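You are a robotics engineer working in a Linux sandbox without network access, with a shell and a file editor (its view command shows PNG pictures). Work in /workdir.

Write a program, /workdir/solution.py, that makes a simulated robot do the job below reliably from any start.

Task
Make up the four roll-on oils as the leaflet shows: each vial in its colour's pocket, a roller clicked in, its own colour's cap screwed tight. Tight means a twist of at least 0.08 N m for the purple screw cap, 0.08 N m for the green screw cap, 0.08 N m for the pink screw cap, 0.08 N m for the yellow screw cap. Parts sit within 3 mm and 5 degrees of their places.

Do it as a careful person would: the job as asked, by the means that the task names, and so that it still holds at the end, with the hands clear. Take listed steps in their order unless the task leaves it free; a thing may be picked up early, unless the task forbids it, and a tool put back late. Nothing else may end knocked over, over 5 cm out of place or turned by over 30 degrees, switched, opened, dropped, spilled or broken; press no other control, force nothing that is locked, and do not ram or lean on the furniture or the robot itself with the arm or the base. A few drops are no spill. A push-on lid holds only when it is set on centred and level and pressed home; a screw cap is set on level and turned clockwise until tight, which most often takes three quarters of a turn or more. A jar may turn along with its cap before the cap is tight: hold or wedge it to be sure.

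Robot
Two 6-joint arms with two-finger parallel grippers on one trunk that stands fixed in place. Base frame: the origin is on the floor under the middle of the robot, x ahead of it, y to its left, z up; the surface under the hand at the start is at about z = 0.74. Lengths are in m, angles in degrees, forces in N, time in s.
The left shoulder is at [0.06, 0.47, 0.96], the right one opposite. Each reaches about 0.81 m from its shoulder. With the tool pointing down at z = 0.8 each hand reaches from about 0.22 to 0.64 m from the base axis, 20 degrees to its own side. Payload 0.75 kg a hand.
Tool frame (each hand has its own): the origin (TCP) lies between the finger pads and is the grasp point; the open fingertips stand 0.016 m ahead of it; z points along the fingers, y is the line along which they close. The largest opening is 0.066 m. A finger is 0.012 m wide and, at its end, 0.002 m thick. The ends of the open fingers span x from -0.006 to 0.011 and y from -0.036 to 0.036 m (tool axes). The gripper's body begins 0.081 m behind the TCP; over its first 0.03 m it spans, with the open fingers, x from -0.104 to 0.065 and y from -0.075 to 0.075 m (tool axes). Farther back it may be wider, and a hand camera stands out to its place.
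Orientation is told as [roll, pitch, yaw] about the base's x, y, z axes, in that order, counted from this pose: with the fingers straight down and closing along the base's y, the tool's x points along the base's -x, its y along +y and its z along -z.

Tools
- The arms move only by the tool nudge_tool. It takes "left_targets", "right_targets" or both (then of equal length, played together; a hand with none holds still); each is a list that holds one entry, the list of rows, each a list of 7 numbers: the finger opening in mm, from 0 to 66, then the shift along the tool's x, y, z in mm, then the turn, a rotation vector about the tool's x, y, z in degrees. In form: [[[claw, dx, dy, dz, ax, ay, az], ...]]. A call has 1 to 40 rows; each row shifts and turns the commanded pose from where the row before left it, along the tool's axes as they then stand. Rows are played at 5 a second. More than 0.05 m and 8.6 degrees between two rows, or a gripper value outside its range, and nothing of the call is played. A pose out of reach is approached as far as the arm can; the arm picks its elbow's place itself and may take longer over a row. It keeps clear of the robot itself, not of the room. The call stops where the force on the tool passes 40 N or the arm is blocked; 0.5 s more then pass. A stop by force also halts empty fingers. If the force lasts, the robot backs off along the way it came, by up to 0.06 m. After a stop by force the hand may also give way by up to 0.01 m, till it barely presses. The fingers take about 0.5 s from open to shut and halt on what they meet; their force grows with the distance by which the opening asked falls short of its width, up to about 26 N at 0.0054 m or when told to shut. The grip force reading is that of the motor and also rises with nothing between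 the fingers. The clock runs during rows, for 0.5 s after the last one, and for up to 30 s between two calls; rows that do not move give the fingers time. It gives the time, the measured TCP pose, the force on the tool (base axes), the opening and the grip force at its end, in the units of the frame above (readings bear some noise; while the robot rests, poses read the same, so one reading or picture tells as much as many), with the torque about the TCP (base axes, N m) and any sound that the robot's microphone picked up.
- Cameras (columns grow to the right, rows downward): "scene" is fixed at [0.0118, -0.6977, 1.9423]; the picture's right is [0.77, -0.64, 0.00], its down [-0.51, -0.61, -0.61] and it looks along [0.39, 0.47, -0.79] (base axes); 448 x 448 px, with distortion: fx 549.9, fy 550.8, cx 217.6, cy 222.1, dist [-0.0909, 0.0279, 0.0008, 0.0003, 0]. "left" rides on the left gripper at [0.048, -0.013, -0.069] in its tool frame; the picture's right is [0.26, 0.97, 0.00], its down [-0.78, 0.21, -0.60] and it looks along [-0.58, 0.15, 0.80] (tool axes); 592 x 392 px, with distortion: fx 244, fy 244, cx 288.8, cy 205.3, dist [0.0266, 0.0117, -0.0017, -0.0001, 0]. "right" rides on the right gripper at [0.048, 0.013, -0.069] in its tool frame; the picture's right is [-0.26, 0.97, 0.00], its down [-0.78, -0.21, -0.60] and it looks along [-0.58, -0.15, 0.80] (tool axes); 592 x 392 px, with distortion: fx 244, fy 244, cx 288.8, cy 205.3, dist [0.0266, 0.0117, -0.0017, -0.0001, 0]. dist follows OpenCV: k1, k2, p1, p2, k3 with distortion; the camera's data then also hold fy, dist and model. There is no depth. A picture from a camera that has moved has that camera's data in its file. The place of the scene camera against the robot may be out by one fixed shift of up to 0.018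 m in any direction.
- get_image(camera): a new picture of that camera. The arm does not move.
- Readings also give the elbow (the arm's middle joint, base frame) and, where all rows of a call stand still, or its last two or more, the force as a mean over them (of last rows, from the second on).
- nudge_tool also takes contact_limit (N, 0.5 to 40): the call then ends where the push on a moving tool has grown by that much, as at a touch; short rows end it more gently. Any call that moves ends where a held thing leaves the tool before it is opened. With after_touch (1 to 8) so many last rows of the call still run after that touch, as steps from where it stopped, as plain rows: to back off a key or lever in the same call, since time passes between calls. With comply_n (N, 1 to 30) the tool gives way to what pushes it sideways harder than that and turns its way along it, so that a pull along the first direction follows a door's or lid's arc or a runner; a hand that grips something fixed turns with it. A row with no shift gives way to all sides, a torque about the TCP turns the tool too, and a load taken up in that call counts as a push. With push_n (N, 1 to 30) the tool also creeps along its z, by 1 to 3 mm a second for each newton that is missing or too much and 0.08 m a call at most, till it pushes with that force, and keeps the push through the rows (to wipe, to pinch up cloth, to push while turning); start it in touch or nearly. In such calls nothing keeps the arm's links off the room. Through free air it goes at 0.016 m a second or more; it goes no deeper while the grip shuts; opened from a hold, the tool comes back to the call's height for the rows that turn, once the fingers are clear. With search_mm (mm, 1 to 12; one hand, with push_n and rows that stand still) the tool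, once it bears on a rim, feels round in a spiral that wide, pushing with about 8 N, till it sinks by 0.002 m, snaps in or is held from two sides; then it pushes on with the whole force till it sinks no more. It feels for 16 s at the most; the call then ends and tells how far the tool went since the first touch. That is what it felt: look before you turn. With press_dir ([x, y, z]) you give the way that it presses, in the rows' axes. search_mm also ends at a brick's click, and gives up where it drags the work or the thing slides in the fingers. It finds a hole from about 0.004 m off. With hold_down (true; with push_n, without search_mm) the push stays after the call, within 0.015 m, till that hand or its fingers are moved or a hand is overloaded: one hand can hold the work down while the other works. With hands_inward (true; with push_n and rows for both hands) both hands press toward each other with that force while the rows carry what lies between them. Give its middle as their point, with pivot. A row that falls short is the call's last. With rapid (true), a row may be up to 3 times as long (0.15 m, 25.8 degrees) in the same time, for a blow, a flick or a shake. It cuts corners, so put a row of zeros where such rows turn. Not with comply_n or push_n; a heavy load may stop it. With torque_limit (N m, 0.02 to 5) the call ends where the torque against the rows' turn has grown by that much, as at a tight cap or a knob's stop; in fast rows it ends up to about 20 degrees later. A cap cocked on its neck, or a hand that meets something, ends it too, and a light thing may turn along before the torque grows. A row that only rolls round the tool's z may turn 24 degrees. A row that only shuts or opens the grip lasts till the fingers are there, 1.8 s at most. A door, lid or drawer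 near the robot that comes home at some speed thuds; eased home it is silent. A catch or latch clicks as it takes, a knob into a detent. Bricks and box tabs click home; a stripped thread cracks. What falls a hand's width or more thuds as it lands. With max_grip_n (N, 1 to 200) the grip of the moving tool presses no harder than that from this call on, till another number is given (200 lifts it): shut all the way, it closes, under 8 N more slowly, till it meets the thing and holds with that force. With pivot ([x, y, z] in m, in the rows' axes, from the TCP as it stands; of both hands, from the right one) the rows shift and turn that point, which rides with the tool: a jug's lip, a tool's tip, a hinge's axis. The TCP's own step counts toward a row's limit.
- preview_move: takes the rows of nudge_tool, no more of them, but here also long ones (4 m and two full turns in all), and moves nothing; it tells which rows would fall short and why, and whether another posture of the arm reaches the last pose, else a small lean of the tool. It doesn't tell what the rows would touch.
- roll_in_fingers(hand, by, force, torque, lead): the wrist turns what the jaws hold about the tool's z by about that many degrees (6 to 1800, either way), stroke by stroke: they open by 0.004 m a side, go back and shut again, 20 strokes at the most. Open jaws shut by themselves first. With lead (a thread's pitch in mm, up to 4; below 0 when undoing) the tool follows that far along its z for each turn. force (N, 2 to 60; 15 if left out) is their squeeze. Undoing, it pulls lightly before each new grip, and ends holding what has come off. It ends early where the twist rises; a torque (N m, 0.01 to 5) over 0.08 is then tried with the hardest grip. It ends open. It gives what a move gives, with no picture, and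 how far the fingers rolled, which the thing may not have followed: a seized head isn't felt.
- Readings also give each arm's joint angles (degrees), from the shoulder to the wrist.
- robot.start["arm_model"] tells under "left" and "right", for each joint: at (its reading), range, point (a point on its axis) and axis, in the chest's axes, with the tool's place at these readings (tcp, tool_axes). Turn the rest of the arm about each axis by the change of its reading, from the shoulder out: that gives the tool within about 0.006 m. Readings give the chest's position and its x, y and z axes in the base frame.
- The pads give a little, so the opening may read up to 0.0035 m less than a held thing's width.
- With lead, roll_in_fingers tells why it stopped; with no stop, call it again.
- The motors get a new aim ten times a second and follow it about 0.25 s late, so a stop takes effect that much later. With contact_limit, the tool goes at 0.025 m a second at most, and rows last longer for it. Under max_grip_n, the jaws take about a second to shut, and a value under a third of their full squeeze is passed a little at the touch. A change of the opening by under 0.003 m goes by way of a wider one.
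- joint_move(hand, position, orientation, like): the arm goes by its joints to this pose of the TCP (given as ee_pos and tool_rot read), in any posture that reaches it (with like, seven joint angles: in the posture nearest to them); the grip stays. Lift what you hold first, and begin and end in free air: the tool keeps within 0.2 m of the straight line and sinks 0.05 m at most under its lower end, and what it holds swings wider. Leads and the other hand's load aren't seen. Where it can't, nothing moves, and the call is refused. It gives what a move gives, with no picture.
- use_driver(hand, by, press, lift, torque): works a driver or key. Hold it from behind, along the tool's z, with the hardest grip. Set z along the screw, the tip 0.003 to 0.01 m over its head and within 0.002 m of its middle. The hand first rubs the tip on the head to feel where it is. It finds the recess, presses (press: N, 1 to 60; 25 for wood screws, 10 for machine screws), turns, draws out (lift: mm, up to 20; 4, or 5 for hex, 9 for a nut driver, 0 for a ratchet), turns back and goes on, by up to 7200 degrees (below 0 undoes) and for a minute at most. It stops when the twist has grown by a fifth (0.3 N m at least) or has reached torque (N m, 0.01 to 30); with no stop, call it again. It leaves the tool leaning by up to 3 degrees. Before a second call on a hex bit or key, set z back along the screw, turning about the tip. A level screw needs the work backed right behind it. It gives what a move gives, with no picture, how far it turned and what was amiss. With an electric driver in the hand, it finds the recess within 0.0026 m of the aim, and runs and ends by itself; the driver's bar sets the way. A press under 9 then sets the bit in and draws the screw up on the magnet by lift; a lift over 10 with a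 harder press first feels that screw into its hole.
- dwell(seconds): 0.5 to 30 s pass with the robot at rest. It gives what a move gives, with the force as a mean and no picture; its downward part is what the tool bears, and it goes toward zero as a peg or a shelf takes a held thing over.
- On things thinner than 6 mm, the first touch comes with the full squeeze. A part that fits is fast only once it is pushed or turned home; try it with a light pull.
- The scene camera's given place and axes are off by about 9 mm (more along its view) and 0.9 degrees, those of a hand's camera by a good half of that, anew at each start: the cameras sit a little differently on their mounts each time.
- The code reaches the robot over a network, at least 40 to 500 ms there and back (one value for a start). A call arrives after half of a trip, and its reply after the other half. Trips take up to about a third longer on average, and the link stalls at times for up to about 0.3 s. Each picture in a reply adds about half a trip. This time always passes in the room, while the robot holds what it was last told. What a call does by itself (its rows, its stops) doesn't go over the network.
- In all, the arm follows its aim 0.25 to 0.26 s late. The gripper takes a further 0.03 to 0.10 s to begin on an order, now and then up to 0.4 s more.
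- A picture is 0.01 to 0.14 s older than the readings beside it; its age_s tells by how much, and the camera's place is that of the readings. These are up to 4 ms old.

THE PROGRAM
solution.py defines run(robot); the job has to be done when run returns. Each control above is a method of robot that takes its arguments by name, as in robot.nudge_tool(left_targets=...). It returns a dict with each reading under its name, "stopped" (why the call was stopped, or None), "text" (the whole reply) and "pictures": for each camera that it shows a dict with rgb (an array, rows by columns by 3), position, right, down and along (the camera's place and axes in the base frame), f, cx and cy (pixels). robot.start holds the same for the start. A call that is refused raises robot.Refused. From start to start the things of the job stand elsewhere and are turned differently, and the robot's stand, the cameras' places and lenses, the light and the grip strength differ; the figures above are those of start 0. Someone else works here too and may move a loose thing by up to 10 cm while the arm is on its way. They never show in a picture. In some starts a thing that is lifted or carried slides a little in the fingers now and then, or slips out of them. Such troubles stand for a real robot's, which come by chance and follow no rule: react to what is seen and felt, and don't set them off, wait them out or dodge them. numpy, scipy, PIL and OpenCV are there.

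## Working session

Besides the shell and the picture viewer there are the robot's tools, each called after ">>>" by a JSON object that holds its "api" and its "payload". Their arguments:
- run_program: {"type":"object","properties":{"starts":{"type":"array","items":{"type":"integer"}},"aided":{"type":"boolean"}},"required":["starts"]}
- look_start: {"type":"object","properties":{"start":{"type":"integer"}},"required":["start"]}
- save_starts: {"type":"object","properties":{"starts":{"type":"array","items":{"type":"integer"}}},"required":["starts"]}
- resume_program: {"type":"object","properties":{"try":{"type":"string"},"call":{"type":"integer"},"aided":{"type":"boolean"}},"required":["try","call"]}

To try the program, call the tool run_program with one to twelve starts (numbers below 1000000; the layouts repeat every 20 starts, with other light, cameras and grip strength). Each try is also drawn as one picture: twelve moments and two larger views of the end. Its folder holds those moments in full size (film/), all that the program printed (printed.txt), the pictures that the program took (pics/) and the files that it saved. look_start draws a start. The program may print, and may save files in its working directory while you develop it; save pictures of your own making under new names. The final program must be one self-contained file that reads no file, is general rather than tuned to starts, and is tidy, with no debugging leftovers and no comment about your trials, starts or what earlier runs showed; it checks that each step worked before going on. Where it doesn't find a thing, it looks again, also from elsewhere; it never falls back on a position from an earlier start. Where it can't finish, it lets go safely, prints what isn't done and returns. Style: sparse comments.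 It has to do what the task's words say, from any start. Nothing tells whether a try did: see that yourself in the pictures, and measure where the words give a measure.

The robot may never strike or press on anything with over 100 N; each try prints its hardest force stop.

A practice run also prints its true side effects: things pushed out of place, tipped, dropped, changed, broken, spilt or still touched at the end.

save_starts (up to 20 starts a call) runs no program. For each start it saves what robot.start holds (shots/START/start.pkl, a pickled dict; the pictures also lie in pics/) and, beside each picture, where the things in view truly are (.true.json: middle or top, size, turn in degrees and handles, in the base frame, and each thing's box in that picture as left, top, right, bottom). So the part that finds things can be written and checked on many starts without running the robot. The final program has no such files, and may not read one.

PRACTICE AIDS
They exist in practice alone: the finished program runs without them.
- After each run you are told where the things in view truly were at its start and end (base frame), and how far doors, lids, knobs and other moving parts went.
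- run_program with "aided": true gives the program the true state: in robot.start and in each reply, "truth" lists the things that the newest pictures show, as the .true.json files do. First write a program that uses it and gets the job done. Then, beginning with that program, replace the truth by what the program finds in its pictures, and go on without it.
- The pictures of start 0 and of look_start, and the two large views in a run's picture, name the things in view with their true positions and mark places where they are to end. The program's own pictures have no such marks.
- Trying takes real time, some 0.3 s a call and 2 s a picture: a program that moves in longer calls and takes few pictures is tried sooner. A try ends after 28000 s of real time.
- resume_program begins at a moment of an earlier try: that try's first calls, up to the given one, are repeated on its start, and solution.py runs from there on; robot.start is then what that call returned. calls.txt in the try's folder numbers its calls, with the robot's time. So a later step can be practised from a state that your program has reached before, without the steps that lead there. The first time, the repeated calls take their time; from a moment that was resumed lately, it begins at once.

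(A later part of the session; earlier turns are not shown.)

```bash
cd /workdir; cat dev/p3_view.py dev/p4_arm.py
```

```text
# ---------------------------------------------------------------- pictures

class Lens:
    def __init__(self, picture):
        self.focal = np.array([picture["f"], picture.get("fy", picture["f"])])
        self.centre = np.array([picture["cx"], picture["cy"]])
        self.dist = np.array(picture.get("dist", np.zeros(5)), float)

    def project(self, points):
        x, y = np.moveaxis(np.clip(points[..., :2] / np.maximum(points[..., 2:], 1e-4), -9, 9), -1, 0)
        k1, k2, p1, p2, k3 = self.dist
        r2 = x * x + y * y
        gain = 1 + r2 * (k1 + r2 * (k2 + r2 * k3))
        return np.stack([x * gain + 2 * p1 * x * y + p2 * (r2 + 2 * x * x),
                         y * gain + 2 * p2 * x * y + p1 * (r2 + 2 * y * y)], -1) * self.focal + self.centre

    def slopes(self, points):
        at = self.project(points)
        return at, np.stack([self.project(points + d * 1e-5) - at for d in (X, Y, Z)], -1) / 1e-5


def sample(image, at):
    flat = at.reshape(-1, 2).astype(np.float32)
    padded = np.vstack([flat, np.zeros((-len(flat) % 256, 2), np.float32)]).reshape(-1, 256, 2)
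    values = cv2.remap(image, padded, None, cv2.INTER_LINEAR, borderMode=cv2.BORDER_REPLICATE)
    return values.reshape(-1, *image.shape[2:])[:len(flat)].reshape(*at.shape[:-1], *image.shape[2:])


def camera_pose(picture):
    u, _, v = np.linalg.svd(np.stack([picture["right"], picture["down"], picture["along"]], 1))
    return pose(picture["position"], u @ v)


def spread(shift, height, tilt, yaw):
    """Standard deviations of a pose (mm, degrees) as an information matrix."""
    return np.diag(np.r_[np.array([shift, shift, height]) * MM, np.array([tilt, tilt, yaw]) * DEG] ** -2.0)


LOOSE = spread(15, 15, 8, 15)
HUES = {"purple": (283, 38), "green": (125, 45), "pink": (337, 30), "yellow": (50, 16)}


def tint(rgb, colour):
    """How much each pixel looks like this colour, from 0 to 1."""
    if colour == "white":
        return rgb.min(-1) / (rgb.max(-1) + 10)
    hue, saturation, value = np.moveaxis(cv2.cvtColor(rgb / 255, cv2.COLOR_RGB2HSV), 2, 0)
    middle, width = HUES[colour]
    bounds = {"pink": (0.08, 0.2, 0.55, 0.75), "yellow": (0.55, 0.8, 2, 3)}.get(colour, (0.12, 0.3, 2, 3))
    return (np.exp(-(wrap(hue - middle, 360) / width) ** 4) * np.interp(saturation, bounds, [0, 1, 1, 0])
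            * np.interp(value, [0.1, 0.22], [0, 1])).astype(np.float32)


class Fit:
    def __init__(self, T, hits, seen, information):
        self.pose, self.hits, self.seen, self.information = T, hits, seen, information
        self.share = hits / max(seen, 1)
        self.score = hits * self.share

    def good(self, hits, share):
        return self.hits >= hits and self.share >= share


class View:
    """A hand camera's picture. All places are in the base frame as the calibrated arm sees it."""
    EDGE_NOISE = 0.7

    def __init__(self, arm, picture, joints, opening):
        self.arm, self.joints, self.opening = arm, joints, opening
        self.lens = Lens(picture)
        self.image = cv2.GaussianBlur(picture["rgb"].astype(np.float32) * arm.white, (0, 0), 0.7)
        self.size = np.array(self.image.shape[1::-1])

    @property
    def tool(self):
        return self.arm.true_pose(self.joints)

    @property
    def camera(self):
        return self.tool @ self.arm.mount

    def project(self, points):
        return self.lens.project(apply(inv(self.camera), points))

    def in_hand(self, held, shifts, turns):
        """Standard deviations along and about the tool's axes (mm, degrees) as information on a held thing's pose."""
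        R = self.tool[:3, :3]
        A = np.block([[R, -R @ skew(held[:3, 3])], [np.zeros((3, 3)), R]]) * np.r_[np.array(shifts) * MM, np.radians(turns)]
        return np.linalg.inv(A @ A.T)

    def mask(self, covers=()):
        """Where the fingers, or the solids of these (shape, pose) pairs, hide the scene."""
        mask = np.zeros(self.image.shape[:2], np.uint8)
        to_camera = inv(self.arm.mount)
        clouds = []
        for side in (-1, 1):
            near, far, root, back, brace = finger_corners(self.opening, side)
            knuckle = np.array([[21, 0, -28], [21, 0, -50], [-20, 0, -60]]) * MM + Y * side * (self.opening / 2 + 8 * MM)
            clouds += [apply(to_camera, [near, far, far + (root - far) * 1.4, near + (back - near) * 1.6, brace]),
                       apply(to_camera, np.vstack([knuckle, knuckle + Y * side * 50 * MM]))]
        clouds += [apply(inv(self.camera) @ T, s) for shape, T in covers for s in shape.solids]
        for cloud in clouds:
            cloud = cloud[cloud[:, 2] > 5 * MM]
            if len(cloud) > 2:
                cloud[:, :2] = np.clip(cloud[:, :2], -1.6 * cloud[:, 2:], 1.6 * cloud[:, 2:])
                cv2.fillConvexPoly(mask, cv2.convexHull(self.lens.project(cloud).round().astype(np.int32)), 1)
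        return cv2.dilate(mask, np.ones((5, 5), np.uint8))

    def free(self, at, mask):
        inside = ((at > 2) & (at < self.size - 3)).all(-1)
        pixel = np.clip(at, 0, self.size - 1).round().astype(int)
        return inside & (mask[pixel[..., 1], pixel[..., 0]] == 0)

    def match(self, model, T, radius, mask):
        """Seeks each model edge across its picture. T takes the model to the camera."""
        points, R = apply(T, model[:, :3]), T[:3, :3]
        at, slopes = self.lens.slopes(points)
        along = unit(np.einsum("nij,nj->ni", slopes, model[:, 3:6] @ R.T))
        normal = along[:, ::-1] * [-1, 1]
        normal *= np.sign(np.einsum("ni,nij,nj->n", normal, slopes, model[:, 6:9] @ R.T) + 1e-12)[:, None]
        seen = self.free(at, mask) & (points[:, 2] > 15 * MM)
        steps = np.arange(-radius - 1, radius + 1.01, 0.5)
        across = at[:, None] + steps[:, None] * normal[:, None]
        profile = sum(sample(self.image, across + k * along[:, None]) for k in (-1, 0, 1)) / 3
        change, steps = profile[:, 2:] - profile[:, :-2], steps[1:-1]
        size, expected = np.linalg.norm(change, axis=2), np.einsum("nsc,nc->ns", change, model[:, 9:])
        strength = size * np.clip(np.where(model[:, 9:].any(1)[:, None], 3 * expected / (size + 1e-6), 1), 0, 1)
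        peak = (strength[:, 1:-1] >= strength[:, 2:]) & (strength[:, 1:-1] > strength[:, :-2])
        peak &= self.free(across[:, 2:-2], mask)
        best = (peak * np.sqrt(strength[:, 1:-1]) * np.exp(-0.5 * (steps[1:-1] / radius) ** 2)).argmax(1) + 1
        rows = np.arange(len(best))
        a, b, c = (strength[rows, best + k] for k in (-1, 0, 1))
        offset = steps[best] + 0.5 * np.clip(0.5 * (a - c) / np.minimum(a - 2 * b + c, -1e-6), -1, 1)
        found = seen & peak[rows, best - 1] & (b > 4)
        return offset, np.einsum("ni,nij->nj", normal, slopes), found, seen

    def fit(self, shape, guess, prior, mask, radii=(6, 4, 3, 2, 2), start=None, above=-1.0):
        """Fits a shape's pose to the picture's edges. Its edges under the height above are hidden."""
        camera = self.camera
        T = guess if start is None else start
        for radius in radii:
            model = shape.edges(apply(inv(T), camera[:3, 3]))
            model = model[model[:, 2] > above - 1e-6]
            if len(model) < 6:
                return Fit(guess, 0, 0, np.zeros((6, 6)))
            offset, slope, found, seen = self.match(model, inv(camera) @ T, radius, mask)
            slope = slope[found] @ camera[:3, :3].T
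            J = np.hstack([slope, np.cross(model[found, :3] @ T[:3, :3].T, slope)])
            step, back, offset = np.zeros(6), gap(T, guess), offset[found]
            for width in (2.0, 1.0, 1.0, 1.0):
                weight = 1 / (1 + ((offset - J @ step) / (width * max(0.5, radius / 4))) ** 2) / self.EDGE_NOISE ** 2
                information = J.T @ (J * weight[:, None])
                step = np.linalg.solve(information + prior, J.T @ (weight * offset) + prior @ back)
            T = stepped(T, step)
        return Fit(T, int((np.abs(offset - J @ step) < 0.8).sum()), int(seen.sum()), information)

    def search(self, shape, guess, scatter, prior, mask, tries=6, above=-1.0, enough=0.85):
        """The best fit from several beginnings round the guess."""
        distance = np.linalg.norm(guess[:3, 3] - self.camera[:3, 3])
        widest = min(30, max(5, shape.size * self.lens.focal[0] / max(distance, 0.05)))
        radii = [*np.geomspace(widest, 2, int(np.log(widest / 2) / 0.38) + 2).round(), 2]
        steps = np.random.default_rng(0).normal(size=(tries, 6)) @ np.linalg.cholesky(np.linalg.inv(scatter)).T
        best = self.fit(shape, guess, prior, mask, (4, 3, 2, 2), above=above)
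        margin = 1.15
        for step in [np.zeros(6), *steps]:
            if best.good(25, enough):
                break
            fit = self.fit(shape, guess, prior, mask, radii, stepped(guess, step), above)
            if fit.score > best.score * margin:
                best, margin = fit, 1
        return best

    def spots(self, colour, height, radius, mask, count=4):
        """Places at this height over the table where the picture has blobs of that colour and size."""
        cell = 2 * MM
        grid = np.stack([*np.meshgrid(np.arange(0.15, 0.72, cell), np.arange(-0.7, 0.6, cell))], -1)
        grid = np.dstack([grid, np.full(grid.shape[:2], height)])
        local = apply(inv(self.camera), grid)
        at = self.lens.project(local)
        free = (self.free(at, mask) & (local[..., 2] > 0.03) & (local[..., 2] < 0.45)).astype(np.float32)
        plane = sample(tint(self.image, colour), at) * free
        inner, outer = (cv2.GaussianBlur(plane, (0, 0), k * radius / cell)
                        / (cv2.GaussianBlur(free, (0, 0), k * radius / cell) + 0.05) for k in (0.7, 1.8))
        score = (inner - outer) * free
        peaks = np.argwhere((score == cv2.dilate(score, np.ones((9, 9), np.uint8))) & (score > 0.04))
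        return [grid[i, j] for i, j in sorted(peaks, key=lambda ij: -score[tuple(ij)])[:count]]

    def median(self, points, mask):
        at = self.project(points)
        at = at[self.free(at, mask)]
        return np.median(sample(self.image, at), 0) if len(at) > 3 else None

    def colour_of(self, shape, T, mask):
        paint, backdrop = (apply(T, points) for points in shape.swatches(apply(inv(T), self.camera[:3, 3])))
        rgb, light = self.median(paint, mask), self.median(backdrop, mask | self.mask([(shape, T)] * (shape is CAP)))
        if rgb is None or light is None:
            return None
        hue, saturation, _ = cv2.cvtColor(np.float32([[rgb / 255]]), cv2.COLOR_RGB2HSV)[0, 0]
        colour = min(COLOURS, key=lambda c: abs(wrap(hue - HUES[c][0], 360)) / HUES[c][1] ** 0.5)
        red, _, blue = (rgb + 1) / (light + 1)
        note("   colour", shape.name, colour, hue, saturation, red * red / blue)
        if colour in ("pink", "purple"):
            colour = "pink" if red * red > 0.6 * blue else "purple"
        return colour if saturation > (0.55 if colour == "yellow" else 0.12) else None

    def sightings(self, shape, colour, height, mask, known=None):
        """Fits of upright parts of this shape and colour, beginning where one was seen before."""
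        groups = [] if known is None else [[raised(known, height)]]
        for p in self.spots(colour, height + shape.middle, shape.radius, mask, 8 if shape is ROLLER else 4):
            p = p + unit((p - self.camera[:3, 3]) * [1, 1, 0]) * shape.front
            groups.append([upright(np.r_[p[:2], height], yaw) for yaw in np.arange(0, shape.symmetry, 31 * DEG)])
        free = 1 + 0.2 * shape.symmetry / DEG
        for guesses in groups:
            p = guesses[0][:3, 3]
            scatter, prior = self.arm.prior(self, p, 3, 1, 0.5, free / 4), self.arm.prior(self, p, 12, 3, 0.5, free)
            for guess in guesses:
                fit = self.search(shape, guess, scatter, prior, mask, 3, above=0)
                note("   part", shape.name, colour, p * 1000, fit.hits, fit.seen, show(gap(guess, fit.pose)))
                if fit.good(28, 0.72):
                    if shape is ROLLER or self.colour_of(shape, fit.pose, mask) == colour:
                        yield fit
                    break


def calibrate_mount(views, nominal):
    """The camera's true pose on the hand, from where it sees the fingers at several openings."""
    prior = spread(6, 6, 0.7, 0.7)
    best = (0, nominal)
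    for dx in (0, -5, 5, -10, 10):
        for dy in (0, -4, 4, -8, 8):
            mount, slack = shifted(nominal, np.array([dx, dy, 0]) * MM), np.zeros(len(views))
            for radius in (12, 8, 5, 3, 2, 2):
                rows, offsets, count = [], [], 0
                for k, view in enumerate(views):
                    model = finger_edges(view.opening + slack[k])
                    clear = np.zeros(view.image.shape[:2], np.uint8)
                    offset, slope, found, seen = view.match(model, inv(mount), radius, clear)
                    slope = slope @ mount[:3, :3].T
                    widen = np.outer(slope[:, 1] * np.sign(model[:, 1]) / 2, np.eye(len(views))[k])
                    rows.append(np.hstack([-slope, -np.cross(model[:, :3] - mount[:3, 3], slope), widen])[found])
                    offsets.append(offset[found])
                    count += seen.sum()
                J, offset = np.vstack(rows), np.concatenate(offsets)
                held = np.diag(np.r_[np.diag(prior), np.full(len(views), (0.12 * MM) ** -2)])
                step = np.zeros(J.shape[1])
                for _ in range(4):
                    weight = 1 / (1 + ((offset - J @ step) / max(0.4, radius / 4)) ** 2) / 0.4 ** 2
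                    step = np.linalg.solve(J.T @ (J * weight[:, None]) + held,
                                           J.T @ (weight * offset) + held @ np.r_[gap(mount, nominal), -slack])
                mount, slack = stepped(mount, step[:6]), slack + step[6:]
            share = (np.abs(offset - J @ step) < 0.7).sum() / count
            if share > best[0]:
                best = (share, mount)
            if share > 0.9:
                return best
    return best


# ---------------------------------------------------------------- arms

JOINTS = [0, 1, 3, 4, 5, 6]
OPEN = 66 * MM
WRIST_LENGTH, WRIST_REACH = 0.2, 0.595


class Chain:
    """Kinematics of one arm in the frame of its readings."""

    def __init__(self, start, side):
        model, chest = start["arm_model"][side], np.array(start["chest position"])
        self.at = np.radians(model["at"])[JOINTS]
        self.limits = np.radians(model["range"])[JOINTS]
        self.points = np.array(model["point"])[JOINTS] + chest
        self.axes = unit(np.array(model["axis"])[JOINTS])
        u, _, v = np.linalg.svd(np.array(model["tool_axes"]).T)
        self.tool = pose(model["tcp"] + chest, u @ v)
        self.shoulder = self.points[1]

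    def forward(self, joints):
        R, t, axes, points = np.eye(3), np.zeros(3), [], []
        for axis, point, angle in zip(self.axes, self.points, joints - self.at):
            axes.append(R @ axis)
            points.append(R @ point + t)
            turn = rot(axis * angle)
            R, t = R @ turn, t + R @ (point - turn @ point)
        T = pose(t, R) @ self.tool
        return T, np.vstack([np.cross(axes, T[:3, 3] - points).T, np.transpose(axes)])

    def solve(self, T, joints):
        for _ in range(50):
            now, J = self.forward(joints)
            miss = gap(now, T)
            if np.abs(miss).max() < 2e-6:
                return joints
            step = np.linalg.solve(J.T @ J + 1e-7 * np.eye(6), J.T @ miss)
            joints = joints + step * min(1, 0.3 / np.abs(step).max())
        return None


class Arm:
    """One arm with its hand camera. Its poses are true ones, as far as the pictures have calibrated it."""
    STIFFNESS = np.array([160, 205, 340, 65, 180, 30])

    def __init__(self, robot, side):
        self.robot, self.side = robot, side
        self.chain = Chain(robot.start, side)
        self.offsets, self.doubt = np.zeros(6), np.diag(np.radians([1.0, 0.8, 1.0, 2.5, 2.5, 2.5]) ** 2)
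        self.calibrated_at = self.chain.at
        self.bias = np.zeros(6)
        self.white = np.ones(3, np.float32)
        self.grip, self.command, self.sounds = OPEN, None, ""
        self.read(robot.start)
        self.given_mount = inv(self.chain.forward(self.joints)[0]) @ camera_pose(robot.start["pictures"][side])
        self.mount = self.given_mount

    def read(self, reply):
        self.reply = reply
        R = Rotation.from_euler("xyz", self.reading("tool_rot"), degrees=True).as_matrix() @ DOWN
        coarse = np.radians(self.reading("joint angles"))[JOINTS]
        fine = self.chain.solve(pose(self.reading("ee_pos"), R), coarse)
        self.joints = coarse if fine is None else fine
        self.opening = float(self.reading("opening"))
        self.sounds += str(reply.get("heard") or "")
        return reply

    def call(self, control, **arguments):
        try:
            return self.read(getattr(self.robot, control)(**arguments))
        except self.robot.Refused as refusal:
            raise Trouble(f"the {self.side} arm refused a move: {refusal}") from None

    def reading(self, name):
        return np.array(self.reply[f"{self.side}_{name}"])

    def true_pose(self, joints):
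        return self.chain.forward(joints + self.offsets)[0]

    @property
    def pose(self):
        return self.true_pose(self.joints)

    def joints_for(self, T, near):
        joints = self.chain.solve(T, near + self.offsets)
        if joints is None or np.abs(joints - self.offsets - near).max() > 1:
            raise Trouble(f"the {self.side} arm cannot reach {np.round(T[:3, 3], 3)}")
        return joints - self.offsets

    def spare_reach(self, T):
        return WRIST_REACH - np.linalg.norm(apply(T, -Z * WRIST_LENGTH) - self.chain.shoulder)

    def reaching(self, p, yaw, tilt, point):
        """The hand's pose with this point of the tool at p, tipped further if that is far away."""
        for tilt in np.arange(tilt, 46 * DEG, 3 * DEG):
            T = hand_pose(p, yaw, tilt, point)
            if min(self.spare_reach(T), self.spare_reach(backed(T, 0.05))) > 0.015:
                return T
        return None

    def facing(self, p):
        return heading(p - self.chain.shoulder)

    def look(self):
        picture = self.robot.get_image(camera=self.side)["pictures"][self.side]
        joints = self.chain.solve(camera_pose(picture) @ inv(self.given_mount), self.joints)
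        self.joints = self.joints if joints is None else joints
        return View(self, picture, self.joints, self.opening)

    def levelling(self, joints, p):
        """How the seen height and tilt of a thing at p follow the joint offsets."""
        moved = np.abs(joints - self.calibrated_at).sum()
        self.doubt = self.doubt + np.diag(np.radians([0.1, 0.1, 0.1, 0.4, 0.4, 0.4]) ** 2) * moved
        self.calibrated_at = joints
        T, J = self.chain.forward(joints + self.offsets)
        return np.vstack([J[2] + np.cross(J[3:].T, p - T[:3, 3])[:, 2], J[3], J[4]])

    def prior(self, view, p, shift, height, tilt, yaw):
        """What is known beforehand of the seen pose of a thing that stands at p."""
        H = self.levelling(view.joints, p)
        covariance = np.linalg.inv(spread(shift, height, tilt, yaw))
        covariance[2:5, 2:5] += H @ self.doubt @ H.T
        return np.linalg.inv(covariance)

    def calibrate(self, view, fit, height, noise):
        """Updates the joint offsets from a thing that stands upright at this height. Gives its corrected pose."""
        H, before = self.levelling(view.joints, fit.pose[:3, 3]), view.tool
        miss = np.r_[height - fit.pose[2, 3], np.cross(fit.pose[:3, 2], Z)[:2]]
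        R = (np.linalg.inv(fit.information + LOOSE) + np.linalg.inv(noise))[2:5, 2:5]
        gain = self.doubt @ H.T @ np.linalg.inv(H @ self.doubt @ H.T + R)
        note("   calibrate", self.side, "miss", show3(miss), "sd", show3(np.sqrt(np.diag(H @ self.doubt @ H.T))), show3(np.sqrt(np.diag(R))), "offsets", np.degrees(self.offsets + gain @ miss))
        self.offsets = self.offsets + gain @ miss
        self.doubt = self.doubt - gain @ H @ self.doubt
        return view.tool @ inv(before) @ fit.pose

    def command_for(self, joints, way=0, force=np.zeros(3)):
        """The joints are springs with friction: the command leads them by their sag, drag and load."""
        J = self.chain.forward(joints)[1]
        lever = -J[2, 1]
        sag = np.radians([0, -2.82 * lever, -0.47, 0.03, 0.07, 0])
        drag = np.radians([0.12, 0.7 + lever, 0.43, 0.13, 0.23, 0.18])
        return joints + self.bias + sag + way * drag + J[:3].T @ force / self.STIFFNESS

    def resync(self):
        """Makes the commanded pose known: rows count from it, and no reading tells it."""
        self.bias = np.zeros(6)
        T = self.chain.forward(self.command_for(self.joints))[0]
        angles = Rotation.from_matrix(T[:3, :3] @ DOWN).as_euler("xyz", degrees=True)
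        self.command = T
        self.call("joint_move", hand=self.side, position=T[:3, 3].tolist(), orientation=angles.tolist(),
                  like=self.reading("joint angles").tolist())

    def nudge(self, rows):
        stopped = self.call("nudge_tool", **{self.side + "_targets": [rows]})["stopped"]
        note("sound", self.reply.get("heard"), truths(self), level=1 if self.reply.get("heard") else 9)
        if stopped:
            note("STOPPED", self.side, stopped, truths(self))
            raise Trouble(f"the {self.side} arm was stopped: {stopped}")

    def play(self, commands):
        """Plays one row for each of these joint commands."""
        rows = []
        for joints in commands:
            step = gap(self.command, self.chain.forward(joints)[0])
            count = int(max(np.linalg.norm(step[:3]) / 0.048, np.linalg.norm(step[3:]) / (8.3 * DEG))) + 1
            for _ in range(count):
                row = np.r_[step[:3] @ self.command[:3, :3] / MM, step[3:] @ self.command[:3, :3] / DEG] / count
                rows.append([self.grip / MM, *row.round(4).tolist()])
                self.command = stepped(self.command, step / count)
        for first in range(0, len(rows), 40):
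            self.nudge(rows[first:first + 40])

    def follow(self, path, force=np.zeros(3)):
        """The commands that take the joints along a path, and the way in which each goes at its end."""
        way, commands = np.zeros(6), []
        for before, joints in zip(path, path[1:]):
            way = np.where(np.abs(joints - before) > 0.004 * DEG, np.sign(joints - before), way)
            if not commands:
                commands.append(self.command_for(before, way, force))
            commands.append(self.command_for(joints, way, force))
        return commands + commands[-1:] * 2, way

    def path(self, stops, pace):
        """Joints along straight lines through these poses, a row apart, gently begun and ended."""
        poses = [self.pose, *stops]
        steps = [gap(a, b) for a, b in zip(poses, poses[1:])]
        ends = np.cumsum([0] + [max(np.linalg.norm(s[:3]), np.linalg.norm(s[3:]) * 0.25, 1e-9) for s in steps])
        count = int(np.ceil(1.3 * ends[-1] / pace))
        share = np.arange(1, count + 1) / count
        path = [self.joints]
        for at in (share - 0.5 * np.sin(2 * np.pi * share) / (2 * np.pi)) * ends[-1]:
            k = min(np.searchsorted(ends, at), len(steps)) - 1
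            T = stepped(poses[k], steps[k] * np.interp(at, ends[k:k + 2], [0, 1]))
            path.append(self.joints_for(T, path[-1]))
        return path

    def move(self, *stops, pace=30 * MM, learn=True):
        path = self.path(stops, pace)
        commands, way = self.follow(path)
        self.play(commands + [self.command_for(path[-1])])
        miss = path[-1] - self.joints
        note("move", self.side, "miss", show(gap(stops[-1], self.pose)), np.degrees(miss), way, np.degrees(self.bias), level=2)
        if learn:
            self.bias = np.clip(self.bias + 0.3 * miss * min(1, 0.5 * DEG / np.abs(miss).max()), -DEG, DEG)

    def settle(self, *stops, pace=30 * MM, within=0.8 * MM, ready=False):
        if not ready:
            self.move(*stops, pace=pace)
        for _ in range(4):
            miss = gap(self.pose, stops[-1])
            if max(np.linalg.norm(miss[:2]), abs(miss[2]), np.linalg.norm(miss[3:]) * 0.06) < within:
                break
            self.move(stops[-1], pace=5 * MM)

    def haul(self, stops):
        """Moves against a level drag, which it learns from how far it falls short."""
        force = 8 * unit((stops[-1] - self.pose)[:3, 3] * [1, 1, 0])
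        for T in stops:
            path = self.path([T], 12 * MM)
            self.play(self.follow(path, force)[0])
            J = self.chain.forward(self.joints)[1][:2]
            force[:2] += 0.7 * np.linalg.solve(J @ (J / self.STIFFNESS).T, gap(self.pose, T)[:2])
            force *= min(1, 18 / np.linalg.norm(force))
            note("haul", show(gap(T, self.pose)), force, self.reading("contact_force"))
        self.relax(4)

    def press(self, force, depth=0.0, rows=5):
        """Presses straight down from where the hand is. What gives way is followed for this depth."""
        joints = self.joints_for(shifted(self.pose, -Z * depth), self.joints)
        start = self.chain.solve(self.command, self.joints)
        end = self.command_for(joints, force=-Z * force)
        self.play([*np.linspace(start, end, rows + 1)[1:], end, end, end])

    def relax(self, rows=2):
        self.play([self.command_for(self.joints)] * rows)

    def set_grip(self, opening, rows=4):
        self.grip = opening
        self.nudge([[opening / MM] + [0] * 6] * rows)

    def twist(self, angle):
        """Turns the hand along a cap's thread and gives the torque against it."""
        feed = PITCH * angle / (2 * np.pi)
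        self.nudge([[self.grip / MM, 0, 0, feed / MM / 2, 0, 0, angle / DEG / 2]] * 2)
        self.command = self.command @ pose(Z * feed, rot(Z * angle))
        return -self.reading("torque") @ self.pose[:3, 2]
```

```bash
cd /workdir; sed -n 1,380p dev/p5_job.py
```

```text
# ---------------------------------------------------------------- the job

SAFE_HEIGHT = 0.895
STROKE, TORQUE = 260 * DEG, 0.16
PATIENCE = 10
ROUND_ABOUT = [(0, 0), (-0.05, 0.1), (-0.05, -0.1), (-0.16, 0), (0.05, 0), (-0.2, 0.14), (-0.2, -0.14)]
RESTS = {"left": hand_pose([0.38, 0.33, 0.95], -20 * DEG), "right": hand_pose([0.38, -0.36, 0.95], 15 * DEG)}


def lifted(T):
    return raised(T, max(T[2, 3], SAFE_HEIGHT))


def turned_near(shape, T, yaw):
    """The same upright part, with its x as near to that heading as its symmetry allows."""
    return upright(T[:3, 3], yaw + wrap(heading(T[:3, 0]) - yaw, shape.symmetry))


def clearance(grasp, shape, others):
    """How far the open hand stays from these other parts on its way to a grasp."""
    points = np.vstack([apply(backed(grasp, back), hand_points(shape.opening)) for back in (0, 0.015, 0.03, 0.05)])
    gaps = [np.maximum(np.linalg.norm(points[:, :2] - T[:2, 3], axis=1) - 1.15 * shape.radius,
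                       points[:, 2] - T[2, 3] - shape.height).min() for T in others]
    return min(gaps, default=1)


def dragged(block, point, goal):
    """Where the block ends when this point of it is pulled straight to the goal."""
    centre, yaw = block[:3, 3], heading(block[:3, 0])
    for left in range(20, 0, -1):
        lever = rot(Z * yaw) @ point
        pull = (goal - centre - lever) * [1, 1, 0] / left
        slide = (0.1 ** 2 * pull + lever * (lever @ pull)) / (0.1 ** 2 + lever @ lever)
        centre, yaw = centre + slide, yaw + (lever[0] * slide[1] - lever[1] * slide[0]) / 0.1 ** 2
    return upright(centre, yaw)


class Load:
    """A part in the fingers: how it sits there now, and how and where it was taken."""

    def __init__(self, arm, shape, part):
        self.shape, self.joints = shape, arm.joints
        self.held = self.taken = inv(arm.pose) @ part
        self.settled = False


class Job:
    def __init__(self, robot):
        self.left, self.right = Arm(robot, "left"), Arm(robot, "right")
        self.block = self.load = self.working = None
        self.awake, self.brought = set(), False
        self.vials, self.rollers, self.tight, self.caps = set(), set(), set(), {}

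    # ------------------------------------------------------------ seeing

    def wake(self, arm):
        self.rest(arm)
        best = (0, arm.mount)
        for shift in (0, 0.05, -0.05):
            arm.move(shifted(RESTS[arm.side], X * shift))
            views = []
            for opening in (42 * MM, OPEN):
                arm.set_grip(opening)
                views.append(arm.look())
            best = max(best, calibrate_mount(views, arm.given_mount), key=lambda found: found[0])
            if best[0] > 0.8:
                break
        note("mount", arm.side, best[0], show(gap(arm.given_mount, best[1])))
        arm.mount = best[1]
        self.awake.add(arm.side)

    def rest(self, arm):
        arm.move(lifted(arm.pose), RESTS[arm.side])

    def seat(self, colour):
        return self.block @ pose(POCKETS[colour] - Z * POCKET_DEPTH)

    def fitted_parts(self):
        """The parts in the block, each with its place there."""
        parts = ([(VIAL, c, 0) for c in self.vials] + [(CAP, c, height) for c, height in self.caps.items()]
                 + [(ROLLER, c, VIAL_HEIGHT) for c in self.rollers - set(self.caps)])
        return [(shape, POCKETS[c] + Z * (height - POCKET_DEPTH)) for shape, c, height in parts]

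    def mask(self, view, fitted=False):
        covers = [(shape, self.block @ pose(p)) for shape, p in self.fitted_parts()] if fitted else []
        return view.mask(covers + ([(self.load.shape, view.tool @ self.load.held)] if self.load else []))

    def stand(self, view, shape, fit, height, noise, mask):
        """Calibrates the arm on an upright thing and gives that thing's pose."""
        T = view.arm.calibrate(view, view.fit(shape, fit.pose, LOOSE, mask, (2, 2)), height, noise)
        return levelled(view.fit(shape, levelled(T, height), noise, mask, (2, 2), T).pose, height)

    def block_guesses(self, view, mask):
        """Poses of the block that suit the colours of its labels, or of the vials in it."""
        guesses = []
        for height, offset in ((BLOCK_TOP, LABEL), (BLOCK_TOP + 18 * MM, np.zeros(3))):
            spots = {c: view.spots(c, height, 12 * MM, mask) for c in COLOURS}
            for first, second in itertools.combinations(COLOURS, 2):
                span = np.linalg.norm(POCKETS[second] - POCKETS[first])
                for a, b in itertools.product(spots[first], spots[second]):
                    if abs(np.linalg.norm(b - a) - span) < 0.012 + 0.1 * span:
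                        T = upright((a + b) / 2, heading(b - a)) @ pose(-(POCKETS[first] + POCKETS[second]) / 2 - offset)
                        misses = [min([np.linalg.norm(p - apply(T, POCKETS[c] + offset)) for p in spots[c]] + [0.02])
                                  for c in COLOURS]
                        guesses.append((sum(misses), levelled(T, BLOCK_TOP)))
            if not self.vials:
                break
        return [T for _, T in sorted(guesses, key=lambda guess: guess[0])[:5]]

    def see_block(self, view):
        """Finds the block in a picture, where it was or anywhere else."""
        arm, mask, best = view.arm, self.mask(view), None

        def shape(T):
            return Block(self.fitted_parts(), apply(inv(T), view.camera[:3, 3]))

        def guesses():
            if self.block is not None:
                yield self.block, 36
            yield from ((guess, 60) for guess in self.block_guesses(view, mask))

        for guess, hits in guesses():
            scatter, prior = (arm.prior(view, guess[:3, 3], k * 4, 1, 0.5, k * 2) for k in (1, 4))
            fit = view.search(shape(guess), guess, scatter, prior, mask)
            note("  block", hits, fit.hits, fit.seen, show(gap(guess, fit.pose)))
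            if fit.good(hits, 0.68) and (best is None or fit.score > best.score):
                best = fit
            if best is not None and best.share > 0.78:
                break
        if best is None:
            mark(view, "no block", [], mask)
            return None
        self.block = self.stand(view, shape(best.pose), best, BLOCK_TOP, spread(20, 0.3, 0.1, 20), mask)
        mark(view, "block", [(shape(self.block), self.block)], mask)
        grey = view.median(apply(self.block, np.linspace([-0.1, 0.028, 0], [0.1, 0.028, 0], 40)), self.mask(view, True))
        if grey is not None and not self.load and 30 < grey.min() and grey.max() < 235:
            arm.white = (arm.white * grey.mean() / grey).astype(np.float32)
        return self.block

    def see_again(self, view, shape, colour, known, height):
        mask = self.mask(view, True)
        fit = next(view.sightings(shape, colour, height, mask, known), None)
        mark(view, shape.name + " " + colour, [(shape, fit.pose)] if fit else [], mask)
        if fit is None:
            raise Trouble(f"the {colour} {shape.name} is no longer where it was")
        if shape is ROLLER:
            T = view.fit(shape, levelled(fit.pose, height), spread(10, 0.7, 0.3, 1), mask, (2, 2), fit.pose, 0).pose
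        else:
            T = self.stand(view, shape, fit, height, spread(20, 1.5, 0.7, 20 if shape is VIAL else 1), mask)
        return turned_near(shape, levelled(T, height), heading(known[:3, 0]))

    def see_held(self, view, above=-1.0):
        """Follows how the load sits in the fingers, where it may have slid."""
        load, shape, mask = self.load, self.load.shape, view.mask()
        if view.opening < shape.width - 10 * MM:
            raise Trouble(f"the {shape.name} has slipped out of the fingers")
        T, play = view.tool @ load.held, 0.4 if load.settled or shape is not VIAL else 2
        prior = view.in_hand(load.held, [play] * 3, [2 * play] * 3)
        best = still = view.fit(shape, T, prior, mask, (2, 2) if load.settled else (4, 3, 2, 2), above=above)
        for drop in np.arange(0, min(shape.height - 2 * MM, 32 * MM), shape.size / 2) if still.share < 0.78 else ():
            guess = shifted(T, -Z * drop)
            prior = view.in_hand(inv(view.tool) @ guess, (2, 0.7, 2), (1.5, 6, 1.5))
            fit = view.fit(shape, guess, prior, mask, (8, 6, 4, 3, 2, 2), above=above)
            if fit.good(25, 0.58) and fit.score > max(best.score, 1.5 * still.score):
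                best = fit
        note("  held", still.hits, still.seen, "" if best is still else "SLID %d %d" % (best.hits, best.seen), show(gap(load.held, inv(view.tool) @ best.pose)), view.opening, truths(view.arm))
        mark(view, "held", [(shape, best.pose)], mask)
        if best.share < (0.25 if shape is ROLLER else 0.45):
            raise Trouble(f"the {shape.name} does not sit in the fingers as it should")
        load.held, load.settled = inv(view.tool) @ best.pose, True
        return best.pose

    def see_vial_in(self, view, colour, play):
        """The vial in its pocket, where it has a little play."""
        seat, mask = self.seat(colour), self.mask(view)
        fit = view.fit(VIAL, seat, spread(play, play, play, 2 * play), mask, (4, 3, 2, 2), above=POCKET_DEPTH + MM)
        note("  seated", colour, fit.hits, fit.seen, show(gap(seat, fit.pose)))
        mark(view, "seated", [(VIAL, fit.pose)], mask)
        return fit

    def see_cap_on(self, view, colour):
        if self.see_block(view) is None:
            raise Trouble("the block is not to be seen")
        guess, mask = shifted(self.seat(colour), Z * self.caps[colour]), view.mask()
        fit = view.search(CAP, guess, spread(1, 3, 1, 1), spread(1.5, 5, 2, 1), mask)
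        note("  cap on", fit.hits, fit.seen, show(gap(self.seat(colour), fit.pose))[:5], truths(view.arm))
        mark(view, "cap on", [(CAP, fit.pose)], mask)
        if not fit.good(30, 0.6):
            return None
        self.caps[colour] = fit.pose[2, 3] - self.seat(colour)[2, 3]
        return fit.pose

    def overview(self, arm, p):
        """Takes a picture of this place on the table from a pose that the arm reaches."""
        for tilt in np.radians([12, 18, 24, 30, 36, 42, 48]):
            T = backed(hand_pose(p, arm.facing(p), tilt), 0.16)
            T = lifted(shifted(T, T[:3, 0] * 0.015))
            if arm.spare_reach(T) > 0.02:
                break
        while arm.spare_reach(T) < 0.01:
            T = shifted(T, 0.01 * unit((arm.chain.shoulder - p) * [1, 1, 0]))
        arm.move(lifted(arm.pose), T)
        return arm.look()

    def seek(self, arm, see, place, name):
        """Looks for a thing at this place, then round about it."""
        for offset in ROUND_ABOUT:
            p = np.r_[np.add(place, offset), BLOCK_TOP]
            found = see(self.overview(arm, p)) if p[0] > 0.27 else None
            if found is not None:
                return found
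        raise Missing(f"no {name} is to be seen")

    def find_block(self, arm):
        self.seek(arm, self.see_block, Block.area if self.block is None else self.block[:2, 3], "block")

    # ------------------------------------------------------------ fetching and carrying

    def grasp(self, arm, shape, part):
        return arm.reaching(apply(part, Z * shape.grip_height), heading(part[:3, 0]), shape.tilt, shape.grip_point)

    def choose(self, view, shape, colours):
        """Of the parts in these colours, the one that the hand has room for and that is nearest."""
        arm, mask, parts, options = view.arm, self.mask(view, True), [], []
        for colour in sorted(colours):
            fits = itertools.islice(view.sightings(shape, colour, shape.floor, mask), 4 if shape is ROLLER else 1)
            parts += [(colour, levelled(fit.pose, shape.floor)) for fit in fits]
        mark(view, "choose", [(shape, T) for _, T in parts], mask)
        for (colour, T), turn in itertools.product(parts, shape.turns):
            part = turned_near(shape, T, arm.facing(T[:3, 3]) + turn)
            grasp = self.grasp(arm, shape, part)
            if grasp is not None:
                room = clearance(grasp, shape, [other for _, other in parts if apart(other, T) > shape.radius])
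                effort = np.linalg.norm(T[:3, 3] - arm.chain.shoulder) + 0.2 * abs(turn)
                options.append((min(room, 5 * MM) - 0.005 * effort, colour, part))
        note("choose", shape.name, [(c, round(1000 * r, 1)) for r, c, T in sorted(options, key=lambda o: -o[0])[:5]], len(parts))
        return max(options, key=lambda option: option[0])[1:] if options else None

    def fetch(self, arm, shape, colours):
        """Goes up to a part in stages, looking at each as it may be moved, and lifts it. Gives its colour."""
        arm.grip = shape.opening
        colour, part = self.seek(arm, lambda view: self.choose(view, shape, colours), shape.area, shape.name)
        far, height = 0.045 + shape.height / 3, shape.floor
        for back in (far, far / 2, 0, 0):
            T = self.grasp(arm, shape, part)
            if T is None:
                raise Trouble(f"the {colour} {shape.name} is out of reach")
            if back == far:
                arm.move(lifted(arm.pose), lifted(backed(T, back)), backed(T, back))
            elif back:
                arm.move(backed(T, back), pace=15 * MM)
            elif shape is ROLLER:
                arm.settle(backed(T, 0.008), pace=5 * MM)
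                arm.move(shifted(T, -Z * 3.5 * MM), pace=3 * MM, learn=False)
                arm.relax()
                height = apply(arm.pose, finger_corners(arm.opening, 1)[0])[2]
            else:
                arm.settle(T, pace=6 * MM, within=1.2 * MM)
            before, part = part, self.see_again(arm.look(), shape, colour, part, height)
            note("  near", back, show(gap(before, part)))
            if apart(before, part) > 5 * MM + back / 6:
                raise Trouble(f"the {colour} {shape.name} has been moved")
            if not back and apart(before, part) < 2 * MM:
                break
        load = Load(arm, shape, part)
        load.held[1, 3] -= apply(load.held, Z * shape.grip_height)[1]
        arm.set_grip(0, 6)
        note("grip", arm.opening, arm.reading("gripper_force"), show(gap(DOWN4, load.held)), truths(arm))
        if not -4 * MM < arm.opening - shape.width < 2 * MM:
            raise Trouble(f"the fingers have not closed on the {colour} {shape.name}")
        self.load = load
        arm.move(shifted(arm.pose, Z * 0.02), pace=6 * MM)
        self.see_held(arm.look())
        if shape is not ROLLER and np.linalg.norm(load.held[:3, 3] - load.taken[:3, 3]) > 7 * MM:
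            raise Trouble(f"the {colour} {shape.name} has slid in the fingers")
        return colour

    def carry(self, arm, goal, heights):
        """Brings the load to just over its goal, looking at both on the way down. Gives the hand's pose for the goal."""
        load = self.load
        for _ in range(4):
            if self.spare_room(self.block) < 0:
                raise Trouble("the block is out of reach")
            ahead = 0.03 - 0.14 * np.tan(lean_of(load.held))
            T = goal(None) @ pose([ahead, 0, heights[0]]) @ inv(load.held)
            arm.move(lifted(arm.pose), lifted(T), T, pace=25 * MM)
            for height in heights:
                if height != heights[0]:
                    arm.move(shifted(T, Z * height), pace=8 * MM)
                view, before = arm.look(), self.block
                self.see_held(view)
                if self.see_block(view) is None:
                    self.find_block(arm)
                    break
                T = goal(view) @ inv(load.held)
                note("over", height, show(gap(shifted(T, Z * height), arm.pose)), truths(arm))
                if apart(before, self.block) > 5 * MM + height / 6:
                    note("MOVED block", show(gap(before, self.block)))
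                    break
            else:
                arm.settle(shifted(T, Z * height), pace=5 * MM, within=1 * MM, ready=True)
                return T
        raise Trouble("the block does not stay in one place")

    def release(self, arm):
        arm.relax()
        arm.set_grip(arm.opening + 14 * MM)
        self.load = None

    def put_back(self, arm):
        load = self.load
        if load and arm.opening > load.shape.width - 10 * MM:
            T = arm.true_pose(load.joints) @ load.taken @ inv(load.held)
            if apart(arm.pose, T) > 0.03:
                arm.move(lifted(arm.pose), lifted(T), shifted(T, Z * 0.03), pace=20 * MM)
            arm.settle(shifted(T, Z * (11 if load.shape is ROLLER else 4) * MM), pace=5 * MM)
            arm.move(shifted(T, -Z * MM), pace=3 * MM, learn=False)

    def withdraw(self, arm):
        if arm.grip == 0 and arm.opening > 3 * MM:
            self.release(arm)
        self.load = None
        arm.move(backed(arm.pose, 0.04), lifted(backed(arm.pose, 0.04)), pace=15 * MM, learn=False)

    # ------------------------------------------------------------ the block

    def spare_room(self, block):
        """By how much a block that stands there is within reach for what is left to do."""
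        spare = [1]
        for colour, pocket in POCKETS.items():
            p = apply(block, pocket)
            if colour not in self.vials:
                spare.append(self.left.spare_reach(hand_pose(p + Z * 0.06, heading(block[:3, 1]), VIAL.tilt)))
            if colour not in self.tight:
                spare.append(self.right.spare_reach(hand_pose(p + Z * 0.09, 0)))
        return min(spare)

    def poking(self, p):
        return self.right.reaching(p, self.right.facing(p), 4 * DEG, FINGERTIP)

    def plan_drag(self):
        options = []
        for colour in [c for c in COLOURS if c not in self.vials]:
            if self.poking(apply(self.block, POCKETS[colour])) is not None:
                for x, y in itertools.product(np.arange(0.24, 0.5, 0.01), np.arange(-0.2, 0.05, 0.01)):
                    goal = np.array([x, y, BLOCK_TOP])
                    end = dragged(self.block, POCKETS[colour], goal)
                    if apply(end, Block.corners)[:, 0].min() > 0.212:
                        options.append((self.spare_room(end), colour, goal))
        return max(options, key=lambda option: option[0], default=(-1, None, None))

    def bring_block(self, arm):
        """Slides the block by one of its pockets to where both arms can work on it."""
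        for _ in range(5):
            spare = self.spare_room(self.block)
            note("block at", self.block[:2, 3], heading(self.block[:3, 0]) / DEG, "spare", spare)
            if spare > 0.035:
                break
            better, colour, goal = self.plan_drag()
            note("drag", better, colour, goal)
            if better < spare + 0.01:
                break
            start = apply(self.block, POCKETS[colour])
            arm.grip = OPEN
            arm.move(lifted(arm.pose), lifted(backed(self.poking(start), 0.05)), backed(self.poking(start), 0.05))
            if self.see_block(arm.look()) is None:
                self.find_block(arm)
                continue
            before, start = start, apply(self.block, POCKETS[colour])
            if np.linalg.norm(start - before) > 0.02 or self.poking(start - Z * 12 * MM) is None:
                continue
            arm.set_grip(0)
            arm.settle(backed(self.poking(start), 0.008), pace=10 * MM, within=1.5 * MM)
            start, goal = start - Z * 12 * MM, goal - Z * 12 * MM
            arm.move(self.poking(start), pace=5 * MM, learn=False)
            ahead = goal + unit(goal - start) * 8 * MM
            stops = np.linspace(start, ahead, int(np.linalg.norm(goal - start) / 0.04) + 2)[1:]
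            arm.haul([self.poking(p) for p in [*stops, ahead]])
```

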